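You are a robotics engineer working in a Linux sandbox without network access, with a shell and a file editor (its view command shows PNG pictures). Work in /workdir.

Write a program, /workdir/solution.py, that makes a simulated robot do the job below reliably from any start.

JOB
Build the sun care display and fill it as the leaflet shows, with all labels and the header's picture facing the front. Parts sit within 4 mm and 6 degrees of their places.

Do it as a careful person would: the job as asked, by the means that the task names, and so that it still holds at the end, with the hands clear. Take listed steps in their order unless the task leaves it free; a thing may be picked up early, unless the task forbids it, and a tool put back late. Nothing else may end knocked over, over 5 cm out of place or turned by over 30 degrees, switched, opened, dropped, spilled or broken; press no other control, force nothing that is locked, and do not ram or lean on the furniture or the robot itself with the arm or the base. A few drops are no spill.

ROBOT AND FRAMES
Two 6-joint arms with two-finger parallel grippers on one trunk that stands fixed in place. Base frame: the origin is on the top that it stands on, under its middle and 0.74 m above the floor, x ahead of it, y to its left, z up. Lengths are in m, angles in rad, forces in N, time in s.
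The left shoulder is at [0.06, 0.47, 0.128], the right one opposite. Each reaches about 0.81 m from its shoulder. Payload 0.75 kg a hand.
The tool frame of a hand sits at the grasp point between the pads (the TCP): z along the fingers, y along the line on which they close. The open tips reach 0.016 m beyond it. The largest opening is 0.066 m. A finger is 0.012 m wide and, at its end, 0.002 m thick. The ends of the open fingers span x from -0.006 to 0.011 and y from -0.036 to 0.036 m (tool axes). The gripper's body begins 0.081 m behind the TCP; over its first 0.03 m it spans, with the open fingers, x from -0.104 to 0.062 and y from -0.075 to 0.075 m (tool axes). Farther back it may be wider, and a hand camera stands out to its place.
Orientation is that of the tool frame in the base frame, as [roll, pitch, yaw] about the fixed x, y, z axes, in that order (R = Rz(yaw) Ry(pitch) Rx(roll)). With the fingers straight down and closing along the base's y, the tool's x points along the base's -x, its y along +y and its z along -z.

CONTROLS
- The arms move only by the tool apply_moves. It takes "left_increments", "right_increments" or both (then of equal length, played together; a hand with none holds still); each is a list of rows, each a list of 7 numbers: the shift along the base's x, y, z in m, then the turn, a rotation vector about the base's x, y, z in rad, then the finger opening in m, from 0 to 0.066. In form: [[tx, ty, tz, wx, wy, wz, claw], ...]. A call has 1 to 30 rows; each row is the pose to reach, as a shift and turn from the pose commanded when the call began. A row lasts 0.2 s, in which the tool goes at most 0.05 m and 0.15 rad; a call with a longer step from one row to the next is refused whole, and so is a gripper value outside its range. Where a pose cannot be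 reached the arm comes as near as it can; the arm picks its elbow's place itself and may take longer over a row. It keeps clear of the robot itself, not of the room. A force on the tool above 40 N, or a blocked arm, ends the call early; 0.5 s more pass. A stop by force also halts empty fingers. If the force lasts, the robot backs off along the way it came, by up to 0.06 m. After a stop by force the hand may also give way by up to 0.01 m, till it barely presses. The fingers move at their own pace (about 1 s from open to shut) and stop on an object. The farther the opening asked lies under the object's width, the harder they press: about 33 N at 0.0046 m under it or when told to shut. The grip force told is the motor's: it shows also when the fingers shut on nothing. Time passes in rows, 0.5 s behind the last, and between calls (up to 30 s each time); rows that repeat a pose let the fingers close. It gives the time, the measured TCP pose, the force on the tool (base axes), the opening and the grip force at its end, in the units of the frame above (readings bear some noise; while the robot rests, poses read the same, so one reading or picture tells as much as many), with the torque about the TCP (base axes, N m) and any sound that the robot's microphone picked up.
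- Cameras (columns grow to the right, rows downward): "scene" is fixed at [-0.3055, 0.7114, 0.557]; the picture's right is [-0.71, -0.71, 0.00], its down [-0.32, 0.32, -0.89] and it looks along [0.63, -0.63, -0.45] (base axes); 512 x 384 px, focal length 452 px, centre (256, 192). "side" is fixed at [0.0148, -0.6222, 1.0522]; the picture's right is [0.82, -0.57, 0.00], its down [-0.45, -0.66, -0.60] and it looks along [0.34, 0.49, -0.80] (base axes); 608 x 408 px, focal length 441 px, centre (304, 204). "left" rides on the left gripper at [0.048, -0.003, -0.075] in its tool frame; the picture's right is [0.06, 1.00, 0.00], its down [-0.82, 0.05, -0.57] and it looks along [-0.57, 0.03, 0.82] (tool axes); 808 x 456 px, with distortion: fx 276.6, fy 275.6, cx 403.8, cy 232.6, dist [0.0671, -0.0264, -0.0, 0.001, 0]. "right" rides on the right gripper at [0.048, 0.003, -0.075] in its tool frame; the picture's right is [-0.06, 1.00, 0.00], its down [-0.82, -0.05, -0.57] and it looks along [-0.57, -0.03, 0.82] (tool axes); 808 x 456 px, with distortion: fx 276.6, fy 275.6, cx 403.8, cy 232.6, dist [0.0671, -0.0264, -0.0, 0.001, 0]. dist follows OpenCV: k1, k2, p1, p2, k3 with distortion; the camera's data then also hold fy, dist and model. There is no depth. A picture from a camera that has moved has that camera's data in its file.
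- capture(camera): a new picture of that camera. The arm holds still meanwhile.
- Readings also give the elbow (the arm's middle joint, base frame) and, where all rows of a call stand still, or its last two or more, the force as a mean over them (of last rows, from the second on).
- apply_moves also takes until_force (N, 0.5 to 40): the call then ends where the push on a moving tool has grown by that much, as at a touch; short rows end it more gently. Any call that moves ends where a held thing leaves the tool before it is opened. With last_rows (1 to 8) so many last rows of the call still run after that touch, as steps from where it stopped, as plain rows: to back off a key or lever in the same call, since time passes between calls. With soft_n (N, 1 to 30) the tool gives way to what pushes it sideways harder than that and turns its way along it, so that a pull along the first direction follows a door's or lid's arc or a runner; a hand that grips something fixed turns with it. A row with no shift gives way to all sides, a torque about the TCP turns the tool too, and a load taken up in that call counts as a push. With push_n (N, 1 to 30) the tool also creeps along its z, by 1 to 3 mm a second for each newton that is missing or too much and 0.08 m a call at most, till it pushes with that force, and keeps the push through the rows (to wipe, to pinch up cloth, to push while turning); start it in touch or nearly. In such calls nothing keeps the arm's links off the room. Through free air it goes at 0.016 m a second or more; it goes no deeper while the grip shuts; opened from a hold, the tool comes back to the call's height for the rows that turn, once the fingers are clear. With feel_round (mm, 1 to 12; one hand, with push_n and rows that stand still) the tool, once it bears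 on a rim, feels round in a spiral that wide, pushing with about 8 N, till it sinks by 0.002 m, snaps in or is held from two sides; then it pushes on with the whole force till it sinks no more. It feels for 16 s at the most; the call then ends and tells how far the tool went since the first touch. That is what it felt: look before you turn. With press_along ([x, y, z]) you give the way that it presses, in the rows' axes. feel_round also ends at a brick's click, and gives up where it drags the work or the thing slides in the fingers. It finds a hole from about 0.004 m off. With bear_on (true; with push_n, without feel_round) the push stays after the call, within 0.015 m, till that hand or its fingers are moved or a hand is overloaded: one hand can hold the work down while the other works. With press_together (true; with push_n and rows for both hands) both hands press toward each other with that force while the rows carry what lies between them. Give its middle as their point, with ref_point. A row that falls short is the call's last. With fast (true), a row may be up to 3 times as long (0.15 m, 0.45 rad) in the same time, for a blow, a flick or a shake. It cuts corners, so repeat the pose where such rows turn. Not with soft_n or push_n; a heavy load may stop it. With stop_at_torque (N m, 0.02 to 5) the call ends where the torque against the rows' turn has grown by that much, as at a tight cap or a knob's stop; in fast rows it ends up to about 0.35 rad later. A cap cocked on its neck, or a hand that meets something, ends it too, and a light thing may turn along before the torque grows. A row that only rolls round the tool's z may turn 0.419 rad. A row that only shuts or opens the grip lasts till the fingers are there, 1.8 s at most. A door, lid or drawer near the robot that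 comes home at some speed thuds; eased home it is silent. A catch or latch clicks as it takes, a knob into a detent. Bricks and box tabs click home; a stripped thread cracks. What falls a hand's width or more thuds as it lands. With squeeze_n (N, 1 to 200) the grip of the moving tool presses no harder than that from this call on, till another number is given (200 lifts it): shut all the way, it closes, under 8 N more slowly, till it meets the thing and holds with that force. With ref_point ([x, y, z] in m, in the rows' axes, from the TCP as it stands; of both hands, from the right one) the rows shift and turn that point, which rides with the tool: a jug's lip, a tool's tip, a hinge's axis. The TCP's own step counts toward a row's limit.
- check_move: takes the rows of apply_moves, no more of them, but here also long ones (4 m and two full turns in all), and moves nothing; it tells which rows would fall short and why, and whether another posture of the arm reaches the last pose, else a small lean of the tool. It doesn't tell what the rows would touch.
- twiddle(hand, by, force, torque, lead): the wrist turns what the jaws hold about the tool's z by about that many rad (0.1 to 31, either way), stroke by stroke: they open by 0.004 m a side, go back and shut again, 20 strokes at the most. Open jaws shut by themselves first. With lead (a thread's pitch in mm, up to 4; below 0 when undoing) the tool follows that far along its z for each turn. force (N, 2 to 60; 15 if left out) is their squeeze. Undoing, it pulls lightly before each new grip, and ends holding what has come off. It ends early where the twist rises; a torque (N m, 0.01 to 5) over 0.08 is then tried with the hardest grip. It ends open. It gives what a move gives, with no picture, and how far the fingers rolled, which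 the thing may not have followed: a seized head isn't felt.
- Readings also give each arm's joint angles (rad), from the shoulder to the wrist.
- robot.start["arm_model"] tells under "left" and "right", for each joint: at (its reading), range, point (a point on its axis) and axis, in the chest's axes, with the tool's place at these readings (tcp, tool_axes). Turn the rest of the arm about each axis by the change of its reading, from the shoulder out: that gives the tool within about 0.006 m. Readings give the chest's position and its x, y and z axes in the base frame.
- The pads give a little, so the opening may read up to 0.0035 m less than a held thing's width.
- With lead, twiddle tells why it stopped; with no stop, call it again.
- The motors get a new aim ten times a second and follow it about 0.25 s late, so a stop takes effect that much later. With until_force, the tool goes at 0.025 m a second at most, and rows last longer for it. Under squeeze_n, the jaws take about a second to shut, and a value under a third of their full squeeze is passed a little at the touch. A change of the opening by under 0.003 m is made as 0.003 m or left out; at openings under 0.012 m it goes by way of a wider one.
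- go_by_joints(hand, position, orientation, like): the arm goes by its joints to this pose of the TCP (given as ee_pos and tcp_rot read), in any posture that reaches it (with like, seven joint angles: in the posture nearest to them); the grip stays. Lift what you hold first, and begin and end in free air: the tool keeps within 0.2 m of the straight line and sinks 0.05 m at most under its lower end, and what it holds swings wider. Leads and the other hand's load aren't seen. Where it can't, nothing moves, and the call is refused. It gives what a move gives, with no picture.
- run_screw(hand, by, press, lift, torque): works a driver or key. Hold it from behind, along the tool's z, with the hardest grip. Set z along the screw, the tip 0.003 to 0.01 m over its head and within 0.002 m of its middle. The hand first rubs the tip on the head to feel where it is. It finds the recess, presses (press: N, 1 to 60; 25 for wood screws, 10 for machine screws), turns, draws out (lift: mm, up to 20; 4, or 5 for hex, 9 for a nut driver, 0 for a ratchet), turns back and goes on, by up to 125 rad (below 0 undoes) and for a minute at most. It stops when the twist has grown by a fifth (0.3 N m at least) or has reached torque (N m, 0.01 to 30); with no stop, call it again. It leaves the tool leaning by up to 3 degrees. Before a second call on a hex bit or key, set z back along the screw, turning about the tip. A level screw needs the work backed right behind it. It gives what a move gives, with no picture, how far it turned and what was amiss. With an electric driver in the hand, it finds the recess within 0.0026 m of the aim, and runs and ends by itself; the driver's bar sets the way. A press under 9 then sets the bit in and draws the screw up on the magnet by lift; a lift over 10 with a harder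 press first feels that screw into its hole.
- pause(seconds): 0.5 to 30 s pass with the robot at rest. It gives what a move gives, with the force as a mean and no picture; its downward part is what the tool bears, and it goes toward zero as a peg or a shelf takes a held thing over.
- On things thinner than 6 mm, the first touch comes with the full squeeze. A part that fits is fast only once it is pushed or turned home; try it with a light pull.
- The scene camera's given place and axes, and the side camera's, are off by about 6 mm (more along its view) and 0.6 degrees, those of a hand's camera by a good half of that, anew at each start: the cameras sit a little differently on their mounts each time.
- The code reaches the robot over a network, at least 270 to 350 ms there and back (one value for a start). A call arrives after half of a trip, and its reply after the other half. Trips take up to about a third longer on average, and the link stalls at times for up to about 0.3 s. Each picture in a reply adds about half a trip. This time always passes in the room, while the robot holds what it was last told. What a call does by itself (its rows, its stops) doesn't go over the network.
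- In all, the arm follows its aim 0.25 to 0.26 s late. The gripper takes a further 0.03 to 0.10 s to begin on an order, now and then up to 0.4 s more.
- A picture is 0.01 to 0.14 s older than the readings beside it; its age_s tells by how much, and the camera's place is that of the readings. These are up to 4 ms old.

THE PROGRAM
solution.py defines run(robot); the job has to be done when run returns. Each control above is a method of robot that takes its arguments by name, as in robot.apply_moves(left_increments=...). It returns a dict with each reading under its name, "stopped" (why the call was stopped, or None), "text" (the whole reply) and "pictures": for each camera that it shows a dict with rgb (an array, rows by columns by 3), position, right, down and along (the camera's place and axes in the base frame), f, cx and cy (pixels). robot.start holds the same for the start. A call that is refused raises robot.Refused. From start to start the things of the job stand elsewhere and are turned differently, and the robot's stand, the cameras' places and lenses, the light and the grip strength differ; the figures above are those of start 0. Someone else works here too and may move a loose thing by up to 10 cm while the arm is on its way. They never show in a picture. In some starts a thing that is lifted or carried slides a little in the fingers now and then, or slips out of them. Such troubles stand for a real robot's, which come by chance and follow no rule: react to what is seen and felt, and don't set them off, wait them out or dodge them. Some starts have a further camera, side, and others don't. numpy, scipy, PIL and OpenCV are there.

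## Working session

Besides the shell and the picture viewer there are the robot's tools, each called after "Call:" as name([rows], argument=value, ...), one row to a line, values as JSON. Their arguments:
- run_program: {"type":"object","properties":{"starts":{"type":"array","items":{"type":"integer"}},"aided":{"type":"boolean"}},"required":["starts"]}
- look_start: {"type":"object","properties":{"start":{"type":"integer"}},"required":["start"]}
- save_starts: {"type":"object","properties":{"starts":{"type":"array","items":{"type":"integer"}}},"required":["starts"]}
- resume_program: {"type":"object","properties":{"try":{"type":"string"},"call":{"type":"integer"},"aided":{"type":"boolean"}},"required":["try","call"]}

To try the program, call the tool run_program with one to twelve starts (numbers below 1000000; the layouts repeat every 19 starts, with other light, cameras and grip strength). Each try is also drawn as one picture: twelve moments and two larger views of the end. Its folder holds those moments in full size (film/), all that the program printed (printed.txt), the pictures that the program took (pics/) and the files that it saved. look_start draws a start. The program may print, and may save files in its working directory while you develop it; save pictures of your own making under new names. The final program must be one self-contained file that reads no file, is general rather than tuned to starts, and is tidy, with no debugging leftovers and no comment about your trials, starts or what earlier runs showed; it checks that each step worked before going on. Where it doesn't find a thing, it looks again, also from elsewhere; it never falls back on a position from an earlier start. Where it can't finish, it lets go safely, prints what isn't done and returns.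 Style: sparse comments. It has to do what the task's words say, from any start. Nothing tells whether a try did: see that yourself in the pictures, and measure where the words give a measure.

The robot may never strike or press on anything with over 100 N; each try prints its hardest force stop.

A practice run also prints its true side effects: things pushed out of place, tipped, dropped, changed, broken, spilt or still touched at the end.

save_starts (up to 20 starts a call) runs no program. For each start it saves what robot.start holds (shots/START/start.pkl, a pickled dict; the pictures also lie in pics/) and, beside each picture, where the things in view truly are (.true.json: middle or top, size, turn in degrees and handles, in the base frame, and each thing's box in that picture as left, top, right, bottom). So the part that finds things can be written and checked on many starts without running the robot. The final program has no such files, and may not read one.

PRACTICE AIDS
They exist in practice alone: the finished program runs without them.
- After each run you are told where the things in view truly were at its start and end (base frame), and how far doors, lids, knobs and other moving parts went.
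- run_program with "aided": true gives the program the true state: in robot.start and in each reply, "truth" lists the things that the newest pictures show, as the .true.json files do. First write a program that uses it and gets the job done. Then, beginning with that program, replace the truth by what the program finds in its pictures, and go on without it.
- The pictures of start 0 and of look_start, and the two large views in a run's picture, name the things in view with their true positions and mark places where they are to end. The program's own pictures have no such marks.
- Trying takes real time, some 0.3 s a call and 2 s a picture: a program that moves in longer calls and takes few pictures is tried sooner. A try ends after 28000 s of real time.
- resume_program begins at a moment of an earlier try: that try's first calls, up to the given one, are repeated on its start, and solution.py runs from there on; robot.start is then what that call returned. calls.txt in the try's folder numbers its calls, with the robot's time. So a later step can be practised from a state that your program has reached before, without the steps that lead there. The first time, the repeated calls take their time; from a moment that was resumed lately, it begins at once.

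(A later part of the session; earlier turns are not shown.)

View /workdir/tmp/a.png

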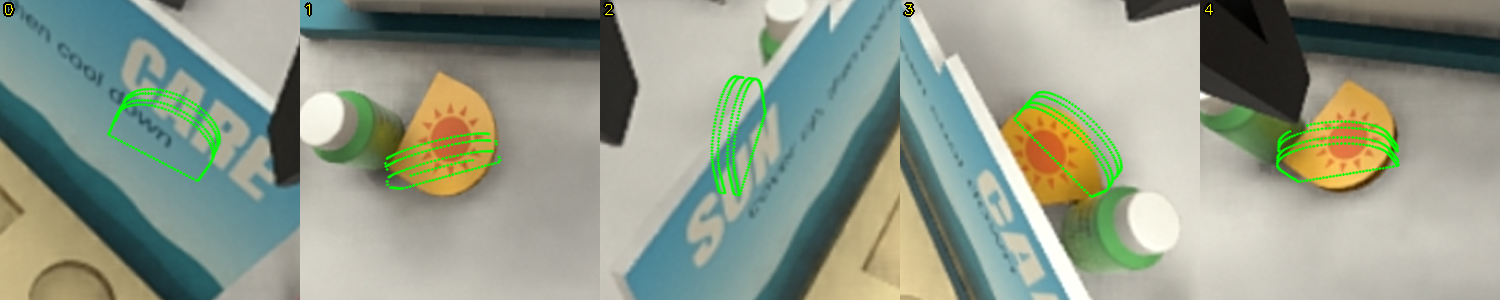

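```bash
cd /workdir && wc -l src/*.py && cat src/a_base.py src/b_shape.py src/c_see.py
```

```text
   119 src/a_base.py
   117 src/b_shape.py
   237 src/c_see.py
   176 src/d_parts.py
   115 src/e_belief.py
   242 src/f_arm.py
   122 src/g_room.py
   413 src/h_eyes.py
   178 src/i_plan.py
   200 src/j_hands.py
   168 src/k_job.py
  2087 total
"""Builds the sun care display and fills it, steering both arms by their hand cameras."""
import base64
import zlib

import cv2
import numpy as np
from scipy.spatial import ConvexHull
from scipy.spatial.transform import Rotation

UP = np.array([0.0, 0.0, 1.0])
DEG = np.pi / 180
MM = 0.001
UNITS = np.repeat([MM, DEG], 3)


class Trouble(Exception):
    """A step did not work out."""


# ---------------------------------------------------------------- poses

def rx(a):
    c, s = np.cos(a), np.sin(a)
    return np.array([[1, 0, 0], [0, c, -s], [0, s, c]])


def ry(a):
    c, s = np.cos(a), np.sin(a)
    return np.array([[c, 0, s], [0, 1, 0], [-s, 0, c]])


def rz(a):
    c, s = np.cos(a), np.sin(a)
    return np.array([[c, -s, 0], [s, c, 0], [0, 0, 1]])


def turn(vector):
    return cv2.Rodrigues(np.array(vector, float))[0]


def turn_of(R):
    return Rotation.from_matrix(R[:3, :3]).as_rotvec()


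def pose(p=(0, 0, 0), R=None):
    T = np.eye(4)
    T[:3, 3] = p
    if R is not None:
        T[:3, :3] = R
    return T


def inv(T):
    return pose(-T[:3, 3] @ T[:3, :3], T[:3, :3].T)


def apply(T, points):
    return np.asarray(points) @ T[:3, :3].T + T[:3, 3]


def apply_all(poses, points):
    return points @ poses[:, :3, :3].transpose(0, 2, 1) + poses[:, None, :3, 3]


def nudge(x):
    """The pose of a small shift x[:3] and turn x[3:]."""
    return pose(x[:3], turn(x[3:]))


def offset(A, B):
    """The x for which A @ nudge(x) is B."""
    D = inv(A) @ B
    return np.r_[D[:3, 3], turn_of(D)]


def shifted(T, by):
    return pose(T[:3, 3] + by, T[:3, :3])


def between(A, B, share):
    return A @ nudge(offset(A, B) * share)


def adjoint(T):
    """Carries a nudge of the frame T over to the frame in which T is given."""
    R, p = T[:3, :3], T[:3, 3]
    return np.block([[R, np.cross(p, R.T).T], [np.zeros((3, 3)), R]])


def spread(shift, angle):
    """A covariance of nudges from deviations in mm and degrees."""
    return np.diag(np.r_[np.broadcast_to(shift, 3) * MM, np.broadcast_to(angle, 3) * DEG] ** 2)


def unit(v):
    return v / np.maximum(np.linalg.norm(v, axis=-1, keepdims=True), 1e-12)


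def wrap(a):
    return (a + np.pi) % (2 * np.pi) - np.pi


def yaw_of(T):
    return np.arctan2(T[1, 0] - T[0, 1], T[0, 0] + T[1, 1])


def lean_of(T):
    return np.arccos(np.clip(T[2, 2], -1, 1))


def upright(T, z=None):
    return pose([T[0, 3], T[1, 3], T[2, 3] if z is None else z], rz(yaw_of(T)))


def pointing(heading, lean=0.0, flip=False):
    """Tool axes with the fingers leaning from straight down toward a heading."""
    return rz(heading) @ ry(np.pi - lean) @ rz(np.pi * flip)


# ---------------------------------------------------------------- shapes

class Solid:
    """A convex body."""

    def __init__(self, corners):
        self.corners = np.array(corners, float)
        self.planes = np.unique(np.round(ConvexHull(self.corners).equations, 6), axis=0)
        self.middle = (self.corners.min(0) + self.corners.max(0)) / 2
        self.radius = np.linalg.norm(self.corners - self.middle, axis=1).max()

    def distance(self, points):
        return (points @ self.planes[:, :3].T + self.planes[:, 3]).max(-1)

    def hides(self, eye, points, grow=0.0):
        at_eye = self.planes[:, :3] @ eye + self.planes[:, 3] - grow
        slope = (points - eye) @ self.planes[:, :3].T
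        slope[np.abs(slope) < 1e-12] = 1e-12
        t = -at_eye / slope
        enter = np.where(slope < 0, t, 0).max(1)
        leave = np.where(slope > 0, t, 1).min(1)
        return np.maximum(enter, 0) < np.minimum(leave, 1)


def lattice(xs, ys, zs):
    return np.array([[x, y, z] for x in xs for y in ys for z in zs], float)


def thinned(points, cell):
    return points[np.unique(np.round(points / cell), axis=0, return_index=True)[1]]


def rectangle(x0, x1, y0, y1, z):
    return np.array([[x0, y0, z], [x1, y0, z], [x1, y1, z], [x0, y1, z]], float)


def mirrored(half):
    return half + [(-x, z) for x, z in half[::-1]]


def ellipse(a, b, z, x=0.0, y=0.0, n=40):
    t = np.arange(n) * 2 * np.pi / n
    return np.c_[x + a * np.cos(t), y + b * np.sin(t), np.full(n, z)]


class Shape:
    """Points on a thing's edges with the two faces that meet there, and the bodies that fill it.

    Lengths are given in mm. The origin is under the middle, and -y is the front.
    """

    def __init__(self, step=3.0):
        self.step, self.rows, self.solids = step, [], []

    def edge(self, a, b, face, other, marked, dark=(0, 0, 0)):
        n = max(1, round(np.linalg.norm(b - a) / self.step))
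        for share in (np.arange(n) + 0.5) / n:
            self.rows.append(np.r_[(a + (b - a) * share) * MM, unit(b - a), face, other, dark, marked])

    def skin(self, rings, marked=None):
        """The surface through rings that run counterclockwise about the way from the first to the last."""
        rings = np.array(rings, float)
        ahead = np.roll(rings, -1, axis=1)
        faces = unit(np.cross(ahead[1:] - rings[:-1], rings[1:] - ahead[:-1]))
        way = np.broadcast_to(unit(rings[-1].mean(0) - rings[0].mean(0)), faces[:1].shape)
        stack = np.concatenate([-way, faces, way])
        for i, j in np.ndindex(rings.shape[:2]):
            sharp = stack[i, j] @ stack[i + 1, j] < 0.85
            self.edge(rings[i, j], ahead[i, j], stack[i, j], stack[i + 1, j], sharp if marked is None else i in marked)
            if i + 1 < len(rings):
                self.edge(rings[i, j], rings[i + 1, j], faces[i, j], faces[i, j - 1], faces[i, j] @ faces[i, j - 1] < 0.85)
        return self

    def fill(self, *rings):
        self.solids.append(Solid(np.vstack([r[::1 + len(r) // 21] for r in rings]) * MM))
        return self

    def box(self, x, y, z0, z1):
        rings = [rectangle(-x / 2, x / 2, -y / 2, y / 2, z) for z in (z0, z1)]
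        return self.skin(rings).fill(*rings)

    def lathe(self, sections, marked=()):
        """A body of convex sections, each a list of (half width, half depth, height)."""
        self.skin([ellipse(*ring) for i, section in enumerate(sections) for ring in section[i > 0:]], marked)
        for section in sections:
            self.fill(*(ellipse(*ring) for ring in section))
        return self

    def plate(self, outline, y0, y1):
        """A flat piece whose outline (x, z) runs counterclockwise as seen from the front."""
        return self.skin([[(x, y, z) for x, z in outline] for y in (y1, y0)])

    def hole(self, ring):
        for a, b in zip(ring, np.roll(ring, -1, axis=0)):
            self.edge(a, b, UP, UP, True, np.cross(UP, unit(b - a)))
        return self

    def done(self):
        rows = np.array(self.rows)
        self.points, self.along, self.face, self.other, self.dark = np.split(rows[:, :15], 5, axis=1)
        self.marked = rows[:, 15] > 0
        self.corners = np.vstack([s.corners for s in self.solids] or [self.points])
        self.low, self.high = self.corners.min(0), self.corners.max(0)
        self.middle = (self.low + self.high) / 2
        return self

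    def distance(self, points):
        return np.min([solid.distance(points) for solid in self.solids], axis=0)

    def outline(self, eye):
        """Which points lie on an edge that shows toward an eye, and which of them on the silhouette."""
        sight = unit(eye - self.points)
        a, b = (self.face * sight).sum(1), (self.other * sight).sum(1)
        rim = (a > 0) != (b > 0)
        return rim | (self.marked & (np.minimum(a, b) > 0.1)), rim


# ---------------------------------------------------------------- pictures

MOUNT = {hand: pose([0.048, -0.003 * side, -0.075], rz((90 - 3.4 * side) * DEG) @ rx(-35.1 * DEG))
         for hand, side in (("left", 1), ("right", -1))}

# hue, its tolerance, least and most saturation
COLOURS = {"yellow": (44, 7, 0.5, 1), "orange": (20, 10, 0.48, 1), "blue": (215, 11, 0.38, 1), "green": (121, 28, 0.22, 1),
           "teal": (192, 11, 0.4, 1), "sky": (196, 14, 0.2, 1), "lilac": (266, 22, 0.15, 1), "pink": (337, 16, 0.28, 0.68),
           "cream": (43, 11, 0.15, 0.48), "wood": (30, 8, 0.3, 0.68), "gold": (35, 15, 0.62, 1),
           "magenta": (335, 16, 0.7, 1), "pale": (0, 180, 0, 0.27)}


def look_alike(a, b):
    return abs(COLOURS[a][0] - COLOURS[b][0]) < COLOURS[a][1] + COLOURS[b][1]


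class View:
    """A hand camera's picture. Poses given to its methods are in the camera's frame."""

    def __init__(self, picture, lens=np.zeros(3)):
        self.rgb = np.ascontiguousarray(picture["rgb"][..., :3])
        self.light = cv2.GaussianBlur(np.uint16((np.arange(256) / 255) ** 2.1 * 255 * 256)[self.rgb], (0, 0), 0.6)
        self.focal = np.array([picture["f"], picture.get("fy", picture["f"])]) * (1 + lens[0])
        self.centre = np.array([picture["cx"], picture["cy"]]) + lens[1:3]
        self.bend = np.array(picture.get("dist", np.zeros(5)), float)
        self.size = np.array(self.rgb.shape[1::-1])
        self.free = np.ones(self.rgb.shape[:2], np.uint8)
        self.ridges, self.paints, self.bare = None, None, self.free

    def smooth(self):
        return cv2.GaussianBlur(self.rgb.astype(np.float32), (0, 0), 0.6)

    def paint_map(self):
        """For each pixel two bits per colour, clear and faint, with the table taken as white."""
        if self.paints is None:
            image = self.smooth()
            pixels = image[::4, ::4][self.free[::4, ::4] > 0]
            pale = pixels[pixels.min(1) > 0.7 * pixels.max(1)]
            white = np.median(pale[pale.sum(1) >= np.median(pale.sum(1))], axis=0) if len(pale) else 200
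            h, s, v = cv2.split(cv2.cvtColor(image / np.float32(white), cv2.COLOR_RGB2HSV))
            self.paints = np.zeros(h.shape, np.uint32)
            for k, (hue, width, least, most) in enumerate(COLOURS.values()):
                off = 180 - np.abs(np.abs(h - hue) - 180)
                clear = (off <= width) & (s >= least) & (s <= most) & (v > 0.2)
                faint = (off <= width + 4) & (s >= 0.45 * least) & (s <= most + 0.1) & (v > 0.1)
                self.paints |= (clear + 2 * faint.astype(np.uint32)) << 2 * k
        return self.paints

    def cover(self, clouds):
        """Leaves the outlines of these points out of the search for colours."""
        self.bare = self.free.copy() if clouds else self.free
        for points in clouds:
            if points[:, 2].min() > 0.02:
                hull = cv2.convexHull(np.clip(self.project(points), -5000, 5000).astype(np.int32))
                cv2.fillConvexPoly(self.bare, hull, 0)
                cv2.polylines(self.bare, [hull], True, 0, 9)

    def coloured(self, colour, points, faintly=False):
        """Which points show at all, and which of them in a colour."""
        pixels = self.project(points) + 0.5
        x, y = (np.clip(pixels[..., k], 0, self.size[k] - 1) for k in (0, 1))
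        shown = (x == pixels[..., 0]) & (y == pixels[..., 1]) & (points[..., 2] > 0.03)
        spot = y.astype(int), x.astype(int)
        shown &= self.bare[spot] > 0
        return shown, shown & (self.paint_map()[spot] >> 2 * list(COLOURS).index(colour) + faintly & 1 > 0)

    def project(self, points):
        n = points[..., :2] / np.maximum(points[..., 2:], 1e-3)
        x, y = n[..., 0], n[..., 1]
        r = np.minimum(x * x + y * y, 3.2)
        k1, k2, p1, p2 = self.bend[:4]
        g = 1 + k1 * r + k2 * r * r
        bent = np.stack([x * g + 2 * p1 * x * y + p2 * (r + 2 * x * x), y * g + p1 * (r + 2 * y * y) + 2 * p2 * x * y], -1)
        return bent * self.focal + self.centre

    def sample(self, pixels, image):
        grid = pixels.reshape(-1, pixels.shape[-2], 2).astype(np.float32)
        out = cv2.remap(image, grid, None, cv2.INTER_LINEAR, borderMode=cv2.BORDER_REPLICATE)
        return out.reshape(pixels.shape[:-1] + out.shape[2:])

    def sees(self, points, blockers=(), grow=0.0):
        """Which points lie in the picture, hidden neither by the fingers nor by blockers (pose, solids)."""
        pixels = self.project(points)
        ok = (points[:, 2] > 0.02) & (pixels > 3).all(1) & (pixels < self.size - 4).all(1)
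        spot = pixels[ok].astype(int)
        ok[ok] = self.free[spot[:, 1], spot[:, 0]] > 0
        for X, solids in blockers:
            back = inv(X)
            for solid in solids:
                middle = apply(X, solid.middle)
                near = np.flatnonzero(ok)
                near = near[np.linalg.norm(np.cross(unit(points[near]), middle), axis=1) < solid.radius + abs(grow)]
                if len(near):
                    ok[near] = ~solid.hides(back[:3, 3], apply(back, points[near]), grow)
        return ok

    def trace(self, shape, X, blockers=()):
        """The shape's visible edge points: index, pixel, normal, sign of the change in brightness along it."""
        index = np.flatnonzero(shape.outline(inv(X)[:3, 3])[0])
        points = apply(X, shape.points[index])
        ok = self.sees(points, [(X, shape.solids)], -0.5 * MM)
        ok[ok] = self.sees(points[ok], blockers, 0.8 * MM)
        index, points = index[ok], points[ok]
        pixels = self.project(points)
        run = self.project(points + 1e-4 * shape.along[index] @ X[:3, :3].T) - pixels
        ok = np.linalg.norm(run, axis=1) > 0.25e-4 * self.focal[0] / points[:, 2]
        normals = unit(run[:, ::-1] * [-1, 1])
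        inward = self.project(points + 1e-4 * shape.dark[index] @ X[:3, :3].T) - pixels
        sign = -np.sign(np.round((inward * normals).sum(1), 9))
        return index[ok], pixels[ok], normals[ok], sign[ok]

    def edges(self, pixels, normals, sign, reach):
        """For each point, how far along its normal the likeliest edge lies, and how strong that is."""
        steps = np.arange(-np.ceil(reach) - 1.5, np.ceil(reach) + 1.6, 0.5)
        grid = pixels[:, None] + steps[:, None] * normals[:, None]
        side = normals[:, None, ::-1] * [-1, 1]
        colours = sum(self.sample(grid + k * side, self.light) / 256 for k in (-1, 0, 1)) / 3
        change = colours[:, 2:] - colours[:, :-2]
        strength = np.linalg.norm(change, axis=2) * 40 / (colours.mean((1, 2))[:, None] + 12) ** 0.9
        strength[change.sum(2) * sign[:, None] < 0] = 0
        a, b, c = strength[:, :-2], strength[:, 1:-1], strength[:, 2:]
        where = steps[2:-2]
        score = np.where((b >= a) & (b > c), np.minimum(b, 25) * np.exp(-(where / reach) ** 2), 0)
        score *= self.sample(grid[:, 2:-2], self.free)
        pick = np.arange(len(pixels)), score.argmax(1)
        a, b, c = a[pick], b[pick], c[pick]
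        return where[pick[1]] + 0.25 * np.clip((a - c) / np.minimum(a - 2 * b + c, -1e-6), -1, 1), b * (score[pick] > 0)

    def slopes(self, points, X, normals):
        """How each point moves along its normal with a nudge of X."""
        c = apply(X, points)
        n = normals * self.focal / c[:, 2:]
        pull = np.c_[n, -(n * c[:, :2]).sum(1) / c[:, 2]] @ X[:3, :3]
        return np.c_[pull, np.cross(points, pull)]

    def refine(self, shape, X, expected, doubt, blockers=(), reaches=(5, 4, 3, 2, 1.5, 1.5)):
        """Pulls the shape onto the picture's edges, starting at X."""
        prior = np.linalg.inv(doubt)
        for reach in reaches:
            index, pixels, normals, sign = self.trace(shape, X, blockers)
            if len(index) < 12:
                return None
            gap, strength = self.edges(pixels, normals, sign, reach)
            J, away = self.slopes(shape.points[index], X, normals), offset(X, expected)
            trust = np.clip((strength - 2.5) / 8, 0, 1) * min(1.0, 40 / len(index)) / 0.5 ** 2
            x = np.zeros(6)
            for _ in range(4):
                w = trust / (1 + ((gap - J @ x) / (0.35 * reach)) ** 2) ** 2
                x = np.linalg.solve(J.T @ (J * w[:, None]) + prior, J.T @ (w * gap) + prior @ away)
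            X = X @ nudge(x)
        left = gap - J @ x
        J = np.c_[J, ((pixels - self.centre) * normals).sum(1), normals]
        hit = (strength > 3.5) & (np.abs(left) < 0.9)
        return Fit(X, J.T @ (J * w[:, None]), J.T @ (w * left), hit, (x - away) @ prior @ (x - away))

    def ridge_maps(self):
        """Edge strength by direction, at half size and widened a little."""
        if self.ridges is None:
            image = self.smooth()
            gx, gy = (cv2.Sobel(image, cv2.CV_32F, *d, scale=1 / 8) for d in ((1, 0), (0, 1)))
            gain = 100 / (image.mean(2) + 60) * self.free
            xx, xy, yy = (cv2.blur((a * b).sum(2), (3, 3)) for a, b in ((gx, gx), (gx, gy), (gy, gy)))
            maps = []
            for a in np.arange(8) * np.pi / 8:
                across = np.maximum(np.cos(a) ** 2 * xx + np.sin(2 * a) * xy + np.sin(a) ** 2 * yy, 0)
                ridge = np.clip((np.sqrt(across) - 1.5 * np.sqrt(np.maximum(xx + yy - across, 0))) * gain / 8, 0, 1)
                maps.append(cv2.GaussianBlur(cv2.dilate(ridge, np.ones((3, 3))), (0, 0), 1.5)[::2, ::2])
            self.ridges = np.pad(np.uint8(np.array(maps) * 255), ((0, 0), (1, 1), (1, 1)))
        return self.ridges

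    def ridge(self, pixels, runs):
        """How much of an edge there is at pixels, running in given directions."""
        maps = self.ridge_maps()
        facing = np.round(np.arctan2(runs[..., 0], -runs[..., 1]) * 8 / np.pi).astype(int) % 8
        spot = np.clip(np.round(pixels / 2).astype(int) + 1, 0, np.array(maps.shape[:0:-1]) - 1)
        return maps[facing, spot[..., 1], spot[..., 0]] / 255

    def find(self, shape, expected, doubt, blockers=()):
        """The best fit of the shape within the doubt about its expected pose."""
        index, pixels, normals, _ = self.trace(shape, expected, blockers)
        if len(index) < 12:
            return None
        index, pixels, normals = (v[::1 + len(index) // 160] for v in (index, pixels, normals))
        points = shape.points[index]
        J = self.slopes(points, expected, normals)
        root = np.linalg.cholesky(doubt)
        sizes, ways = np.linalg.eigh((J @ root).T @ (J @ root) / len(J))
        starts = [expected]
        if sizes.sum() > 1.5 ** 2:
            flow = np.stack([self.slopes(points, expected, np.eye(2)[k] + 0 * normals) @ root for k in (0, 1)], 1)
            rng = np.random.default_rng(0)
            tries = rng.normal(size=(int(np.clip(40 * np.prod(np.sqrt(np.maximum(sizes / 4, 1))), 300, 20000)), 6))
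            for shrink in (0.3, 0.12, 0):
                score = self.ridge(pixels + np.einsum("nij,kj->kni", flow, tries), normals[:, ::-1] * [-1, 1]).mean(1)
                score -= 0.004 * (tries ** 2).sum(1)
                tries = tries[np.argsort(-score)]
                best = []
                for t in tries[:400]:
                    if len(best) < 12 and all(((t - b) @ ways) ** 2 @ sizes > 3 ** 2 for b in best):
                        best.append(t)
                tries = np.vstack([best, np.repeat(best, 120, 0) + rng.normal(size=(120 * len(best), 6)) * shrink])
            starts += [expected @ nudge(root @ t) for t in best[:4]]
        fits = [self.refine(shape, X, expected, doubt, blockers) for X in starts]
        return max((f for f in fits if f), key=lambda f: f.merit, default=None)


class Fit:
    """A shape's pose in a camera's frame, with what the picture tells about that pose and the lens."""

    def __init__(self, X, info, pull, hit, surprise):
        self.X, self.info, self.pull, self.surprise = X, info, pull, surprise
        self.count, self.share = int(hit.sum()), float(hit.mean())
        self.merit = self.count / (len(hit) + 20) - 0.002 * surprise


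def finger_edges(gap):
    shape = Shape(1.5)
    for s in (-1, 1):
        near, outer, far, root, knee = (np.array([x, s * (gap / 2 / MM + y), z]) for x, y, z in (
            (8.6, 0, 15.8), (8.6, 2.1, 15.8), (-0.9, 0, 15.8), (-19.6, 5.2, -34.7), (17, 19, -24.7)))
        shape.edge(near, far, UP, -UP, True, (0, s, 0))
        shape.edge(far, root, UP, -UP, True, (0, s, 0))
        shape.edge(outer, knee, UP, -UP, True, (-1, 0, 0))
    shape.done().outline = lambda eye: (shape.marked, shape.marked)
    return shape


def mask_fingers(view, mount, gap):
    for s in (-1, 1):
        for piece in ([(8.6, 0, 15.8), (8.6, 2.1, 15.8), (-0.9, 0, 15.8), (-32, 8.6, -68), (20, 25, -40), (0, 40, -62)],
                      [(21.5, 12, -36), (21.5, 40, -36), (21.5, 70, -36), (0, 70, -66), (-20, 12, -66)]):
            corners = (np.array(piece) + [0, gap / 2 / MM, 0]) * [1, s, 1] * MM
            hull = cv2.convexHull(np.round(view.project(apply(inv(mount), corners))).astype(np.int32))
            cv2.fillConvexPoly(view.free, hull, 0)
            cv2.polylines(view.free, [hull], True, 0, 7)
```

```bash
cd /workdir && cat src/d_parts.py src/e_belief.py
```

```text
# ---------------------------------------------------------------- parts

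X_AXIS, Y_AXIS = np.eye(3)[:2]
PAD = np.array([0.003, 0.0, 0.007])
LYING = [rx(90 * DEG)]
GRIP = np.dtype([("pose", float, (4, 4)), ("width", float), ("cost", float)])


def grips(spot, across, width, leans, cost=0.0, rise=0.0):
    """Tool poses in a thing's frame, with the pads on a spot (mm) and leaning from upright about their line.

    A rise moves the spot toward the side that the hand comes from, for a thin thing that lies flat.
    """
    found = []
    for lean in leans:
        for flip in (1, -1):
            z, y = turn(across * lean * DEG) @ -UP, across * flip
            T = pose((spot - rise * unit(z * [1, 1, 0])) * MM, np.c_[np.cross(y, z), y, z]) @ pose(-PAD)
            found.append((T, width * MM, cost + min((lean / 60) ** 2, 2) + 0.3 * (lean * flip > 0)))
    return found


def fan(most, step):
    return np.arange(-most, most + 1, step)


def round_grips(z, width, leans, cost=0.0):
    return [g for a in range(0, 180, 15) for g in grips((0, 0, z), rz(a * DEG) @ X_AXIS, width, leans, cost)]


SLANTS = -70, -55, -40, 40, 55, 70


class Kind:
    """What is known of a kind of thing; lengths are given in mm.

    paint: points by colour. turns: in how many turns it looks right, 0 for any. lying: how it may lie after a fall.
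    patch: points on a mark of the front, plain points to compare, and how many times paler the mark is.
    ink: how dark the lines of a round label are along their length. foot: how high it stands at first.
    tilt, lead: how far it is tipped (degrees) and held back to find its hole. snug: it seldom goes straight in.
    """

    def __init__(self, name, shape, paint=None, grips=(), turns=1, lying=(), patch=None, ink=None, squeeze=16, foot=0,
                 tilt=(5, 5), lead=(1.5, 1.5), snug=False):
        self.name, self.shape, self.turns = name, shape.done(), turns
        self.grips, self.patch, self.squeeze = np.array(list(grips), GRIP), patch, squeeze
        self.tilt, self.lead, self.snug = np.array(tilt, float), np.array(lead, float), snug
        self.ink = ink and np.array([list(line) for line in ink], float)
        self.round = turns == 0 or ink is not None
        self.paint = {colour: points * MM for colour, points in (paint or {}).items()}
        self.colour = next(iter(self.paint), None)
        self.rests = np.array([pose(UP * foot * MM + shape.middle * UP)] + [pose(R=R) for R in lying]) @ pose(-shape.middle)
        self.sole = shape.corners[shape.corners[:, 2] < shape.low[2] + 0.0004]
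        self.hull = thinned(np.vstack([shape.corners, shape.points]), 0.016)
        front = np.flatnonzero(shape.points[:, 1] < shape.low[1] + 1e-4)[::3]
        self.rim = [(shape.points + step * shape.along)[front] * [1, 0, 1] for step in (0, MM)]
        size = shape.high - shape.low
        margin = 0.025 * (size > 0.15 * size.max())
        cloud = np.random.default_rng(1).uniform(shape.low - margin, shape.high + margin, (3000, 3))
        self.halo = cloud[(np.abs(shape.distance(cloud) - 0.016) < 0.007) & (cloud[:, 2] > 0)][:40]


def plinth_kind():
    shape = Shape(4).box(300, 170, 2, 26)
    shape.step = 2.5
    for x, r in ((0, 18), (62, 18), (-62, 18), (122, 13), (-122, 13)):
        shape.hole(ellipse(r, r, 26, x, -44))
    for x in (-118, 118):
        shape.hole(rectangle(x - 3.5, x + 3.5, 7.5, 48.5, 26))
    shape.hole(rectangle(-111, 111, 67.5, 72.5, 26))
    return Kind("plinth", shape, {"teal": lattice(np.linspace(-140, 140, 7), (-76, -15, 20, 58, 79), [26])})


def support_kind():
    shape = Shape(2).plate(mirrored([(20, 0), (20, 14), (28, 14), (28, 54), (14, 54), (14, 69), (12, 71)]), -2.9, 2.9)
    for half, z0, z1 in ((20, 0, 14), (28, 14, 54), (14, 54, 70)):
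        shape.fill(*(rectangle(-half, half, -2.9, 2.9, z) for z in (z0, z1)))
    held = grips((0, 0, 42), X_AXIS, 56, fan(60, 6), 0.3) + grips((0, 0, 46), Y_AXIS, 6, fan(30, 10))
    held += grips((0, 0, 40), X_AXIS, 56, SLANTS, 3, rise=7.2)
    return Kind("support", shape, None, held, 2, LYING, squeeze=25, tilt=(6, 7), lead=(2.5, 2), snug=True)


def shelf_kind():
    shape = Shape(4).box(269.6, 55.6, 0, 14)
    shape.step = 2.5
    for s in (-1, 1):
        shape.hole(ellipse(18, 18, 14, s * 72)).hole(rectangle(s * 118 - 4, s * 118 + 4, -15, 15, 14))
    shape.hole(rectangle(-31, 31, -13, 13, 14))
    held = [g for x in (0, -30, 30, -60, 60) for g in grips((x, 0, 11), Y_AXIS, 56, fan(42, 7), abs(x) / 40)]
    held += [g for x in (-42.5, 42.5) for g in grips((x, 0, 15), X_AXIS, 23, fan(28, 7), 3)]
    paint = {"cream": lattice((-129, -102, -43, 43, 102, 129), (-21, 0, 21), [14])}
    return Kind("shelf", shape, paint, held, 2, squeeze=28, tilt=(0, 0), lead=(3, 1))


def header_kind():
    shape = Shape(4).plate(mirrored([(109.8, 0), (109.8, 205), (13, 205), (13, 191)]), -2, 2)
    for x0, x1, z0, z1 in ((-110, 110, 0, 191), (-110, -13, 191, 205), (13, 110, 191, 205)):
        shape.fill(*(rectangle(x0, x1, -2, 2, z) for z in (z0, z1)))
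    held = grips((0, 0, 178), Y_AXIS, 4, fan(56, 7))
    held += [g for x in (-28, 28, -60, 60) for g in grips((x, 0, 190), Y_AXIS, 4, fan(70, 7), abs(x) / 20)]
    paint = {"sky": lattice(np.linspace(-98, 98, 6), [-2], (45, 62, 80, 155, 196))}
    return Kind("header", shape, paint, held, squeeze=33, foot=6, tilt=(2.2, 3), lead=(1.5, 2), snug=True)


def topper_kind():
    arc = [(29.8 * np.cos(a), 23 + 29.8 * np.sin(a)) for a in np.linspace(0, np.pi, 25)]
    outline, shape = [(29.8, 0)] + arc + [(-29.8, 0)], Shape(2)
    for y0, y1 in ((-6, -2.65), (2.65, 6)):
        shape.plate(outline, y0, y1)
    shape.fill(*(np.array([(x, y, z) for x, z in outline]) for y in (-6, 6)))
    paint = {"gold": np.vstack([lattice((-20, 0, 20), [0], (18, 34)), [[0, 0, 46]]])}
    held = grips((0, 0, 39), Y_AXIS, 12, fan(63, 7)) + grips((0, 0, 21), X_AXIS, 60, SLANTS, 3, rise=4.5)
    return Kind("topper", shape, paint, held, 2, LYING, squeeze=25, tilt=(8, 6), lead=(0, -2), snug=True)


def tube_kind(colour):
    rings = [(16, 16, 0), (16, 16, 18), (16.2, 16.1, 19), (16.6, 15.7, 32), (17.9, 14.6, 46), (19.6, 12.1, 62),
             (21.8, 8.4, 80), (23.8, 4.2, 95), (25.1, 1, 105.7), (25.1, 1, 112.2)]
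    shape = Shape().lathe([rings[:5], rings[4:7], rings[6:]], (2, 8))
    paint = {colour: np.vstack([lattice((-9, 9), [0], (28, 60)), lattice((-15, 0, 15), [0], (74, 86, 98))])}
    held = grips((0, 0, 98), X_AXIS, 48, fan(60, 10), 0.3) + grips((0, 0, 106), Y_AXIS, 8, fan(50, 10))
    held += [g for a in fan(40, 10) for g in grips((0, 0, 36), rz(a * DEG) @ X_AXIS, 33, SLANTS, 5)]
    patch = lattice((-11, -8, 8, 11), [-12], (38, 43, 48, 53, 58)), lattice((-12, -6, 6, 12), [-5], (92, 96)), 2.5
    return Kind(colour + " tube", shape, paint, held, lying=[LYING[0] @ rz(a * DEG) for a in (-30, 0, 30)], patch=patch)


def bottle_kind(name, paint, ink):
    body, cap = [(15.4, 0), (16.9, 2), (16.9, 62.3), (12, 70.3)], [(12, 70.3), (11.9, 87.3), (10.9, 88.3)]
    shape = Shape().lathe([[(r, r, z) for r, z in section] for section in (body, cap)], [3])
    held = round_grips(80, 24, fan(72, 12)) + round_grips(52, 34, SLANTS, 2.5)
    return Kind(name, shape, paint, held, lying=LYING, ink=ink)


def carton_kind():
    held = grips((0, 0, 68), Y_AXIS, 24, fan(60, 10)) + grips((0, 0, 68), X_AXIS, 60, fan(60, 10), 1.5)
    held += grips((0, 0, 46), X_AXIS, 60, SLANTS + (-135, 135), 3) + grips((0, 0, 46), Y_AXIS, 24, (-135, 135), 3)
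    paint = {"lilac": lattice((-22, 0, 22), (-5, 5), (8, 30, 52, 74))}
    patch = *(lattice((-24, -20, 20, 24), [-12], z) for z in ((4, 8), (74, 78))), 0.45
    return Kind("carton", Shape().box(59.7, 23.8, 0, 82.2), paint, held, lying=LYING + [ry(90 * DEG)], patch=patch, squeeze=14)


def balm_kind():
    shape = Shape().lathe([[(r, r, z) for r, z in ((11.2, 0), (11.7, 1), (11.7, 40), (11.9, 42), (11.9, 69.3), (10.9, 70.3))]])
    paint = {"pink": lattice((-4, 4), (-4, 4), (6, 34, 52, 64))}
    patch = *(lattice((-3, 0, 3), [-11.6], np.arange(z, z + 13)) for z in (14, 45)), 1.2
    held = round_grips(59, 24, fan(72, 12)) + round_grips(42, 24, SLANTS, 2.5)
    return Kind("lip balm", shape, paint, held, turns=0, lying=LYING, patch=patch)


def leaflet_kind():
    def sheet(xs, heights, y=0.0):
        return lattice(xs, [y], heights) @ rx(-30 * DEG).T + 7 * UP

    rings = [sheet((-210, 210), (0, 297), y)[[0, 2, 3, 1]] for y in (2, 0)]
    shape = Shape(6).skin(rings).fill(rings[1], rectangle(-210, 210, 0, 190, 0))
    teal = [sheet(np.linspace(48, 156, 5), (16, 39)), sheet((-185, -165, -145, -50, 50), [206]), sheet((-120, -85), [19])]
    pale = [sheet((-180, -30, 20, 185), (25, 65)), sheet((-105, 0, 105), (140, 230))]
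    return Kind("leaflet", shape, {"teal": np.vstack(teal), "pale": np.vstack(pale)})


ALOE = ("00001233322003775223433344322244444321000", "00025676776413554346754456644577665432100",
        "00000000011111122112233333223686310000000", "00000002468655798646787655544576311000000")
AFTER_SUN = ("00001221001478753355310012222221000123321", "00035677533577521477522489755676424896310",
             "00000000000000000000000000000011100000000", "00000135555443577533479854589754579853100")
PLINTH, SUPPORT, SHELF, HEADER, TOPPER = plinth_kind(), support_kind(), shelf_kind(), header_kind(), topper_kind()
CARTON, BALM, LEAFLET = carton_kind(), balm_kind(), leaflet_kind()
TUBES = [tube_kind(colour) for colour in ("yellow", "orange", "blue")]
GREEN = bottle_kind("green bottle", {"green": lattice((-7, 7), (-7, 7), (10, 26, 42, 58))}, ALOE)
WHITE = bottle_kind("white bottle", {"teal": lattice((-5, 5), (-5, 5), (76, 85)),
                                     "pale": lattice((-7, 7), [0], (10, 24))}, AFTER_SUN)
HOLDER = Kind("part holder", Shape(4).box(244, 80, 0, 22),
              {"wood": lattice(np.linspace(-112, 112, 7), (-33, 33), [20]), "gold": TOPPER.paint["gold"] / MM + [65, 0, 14]})
STAND = Kind("board holder", Shape(4).box(244, 90, 0, 22), turns=2)
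BALL = Kind("ball", Shape(8).box(176, 110, 0, 110), {"magenta": lattice((-45, 0, 45), (-20, 20), (40, 75))}, turns=2)


# ---------------------------------------------------------------- what is where

class Belief:
    """A Kalman filter over a tree of frames."""

    def __init__(self):
        self.frames, self.P = [], np.zeros((0, 0))

    def relate(self, base, frame):
        """A frame's pose as seen from another, and how it hangs on the state."""
        T = frame.T
        if base is None:
            return T, adjoint(inv(T)) @ frame.slopes()
        return inv(base.T) @ T, adjoint(inv(T)) @ (frame.slopes() - base.slopes())

    def doubt(self, base, frame):
        H = self.relate(base, frame)[1]
        return H @ self.P @ H.T

    def update(self, H, info, pull, floor=0.0):
        gain = self.P @ H.T @ np.linalg.inv(np.eye(len(H)) + info @ (H @ self.P @ H.T + floor))
        x = gain @ pull
        self.P -= gain @ info @ H @ self.P
        self.P = (self.P + self.P.T) / 2
        for frame in self.frames:
            frame.correct(x[frame.slot])

    def see(self, arm, frame, fit):
        seen, H = self.relate(arm.camera, frame)
        H = np.vstack([H, np.eye(len(self.P))[arm.lens.slot][:3]])
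        self.update(H, fit.info, fit.pull - fit.info[:, :6] @ offset(fit.X, seen), np.pad(spread(0.1, 0.06), (0, 3)))

    def assume(self, base, frame, X, doubt):
        """Takes in that a frame has the pose X as seen from another."""
        seen, H = self.relate(base, frame)
        info = np.linalg.inv(doubt)
        self.update(H, info, info @ offset(seen, X))


class Frame:
    """A pose relative to a parent frame, or to the robot's base if there is none."""

    def __init__(self, belief, parent=None, local=np.eye(4), doubt=spread(0.01, 0.01)):
        self.belief, self.slot = belief, slice(len(belief.P), len(belief.P) + 6)
        belief.frames.append(self)
        belief.P = np.pad(belief.P, (0, 6))
        self.put(parent, local, doubt)

    @property
    def T(self):
        return self.local if self.parent is None else self.parent.T @ self.local

    def own_slopes(self):
        return adjoint(self.T)

    def slopes(self):
        J, frame = np.zeros((6, len(self.belief.P))), self
        while frame is not None:
            J[:, frame.slot], frame = frame.own_slopes(), frame.parent
        return J

    def correct(self, x):
        self.local = self.local @ nudge(x)

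    def put(self, parent, local, doubt):
        """Starts afresh, forgetting what was known of the pose."""
        self.parent, self.local = parent, local
        P = self.belief.P
        P[self.slot], P[:, self.slot] = 0, 0
        P[self.slot, self.slot] = doubt

    def loosen(self, doubt):
        self.belief.P[self.slot, self.slot] += doubt

    def hang_on(self, parent):
        self.local, H = self.belief.relate(parent, self)
        F = np.eye(len(self.belief.P))
        F[self.slot] = H
        self.belief.P, self.parent = F @ self.belief.P @ F.T, parent


class Errors(Frame):
    """Six small unknown numbers."""

    def __init__(self, belief, deviations, parent=None):
        self.x, self.prior = np.zeros(6), np.diag(np.square(deviations))
        super().__init__(belief, parent, None, self.prior)

    def correct(self, x):
        self.x = self.x + x

    def fade(self, keep):
        self.x = self.x * keep
        self.belief.P[self.slot] *= keep
        self.belief.P[:, self.slot] *= keep
        self.loosen((1 - keep ** 2) * self.prior)


class JointErrors(Errors):
    """How far an arm's joints are from their readings. Its pose is the tool's."""

    def __init__(self, belief, arm, parent, degrees):
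        self.arm = arm
        super().__init__(belief, np.array(degrees) * DEG, parent)

    @property
    def T(self):
        return self.arm.tool

    def own_slopes(self):
        T = frames(self.arm.q + np.vstack([np.zeros(6), np.eye(6) * 1e-5]), self.arm.shoulder)[0]
        D = T[1:] @ inv(T[0]) / 1e-5
        return np.array([D[:, 0, 3], D[:, 1, 3], D[:, 2, 3], D[:, 2, 1], D[:, 0, 2], D[:, 1, 0]])
```

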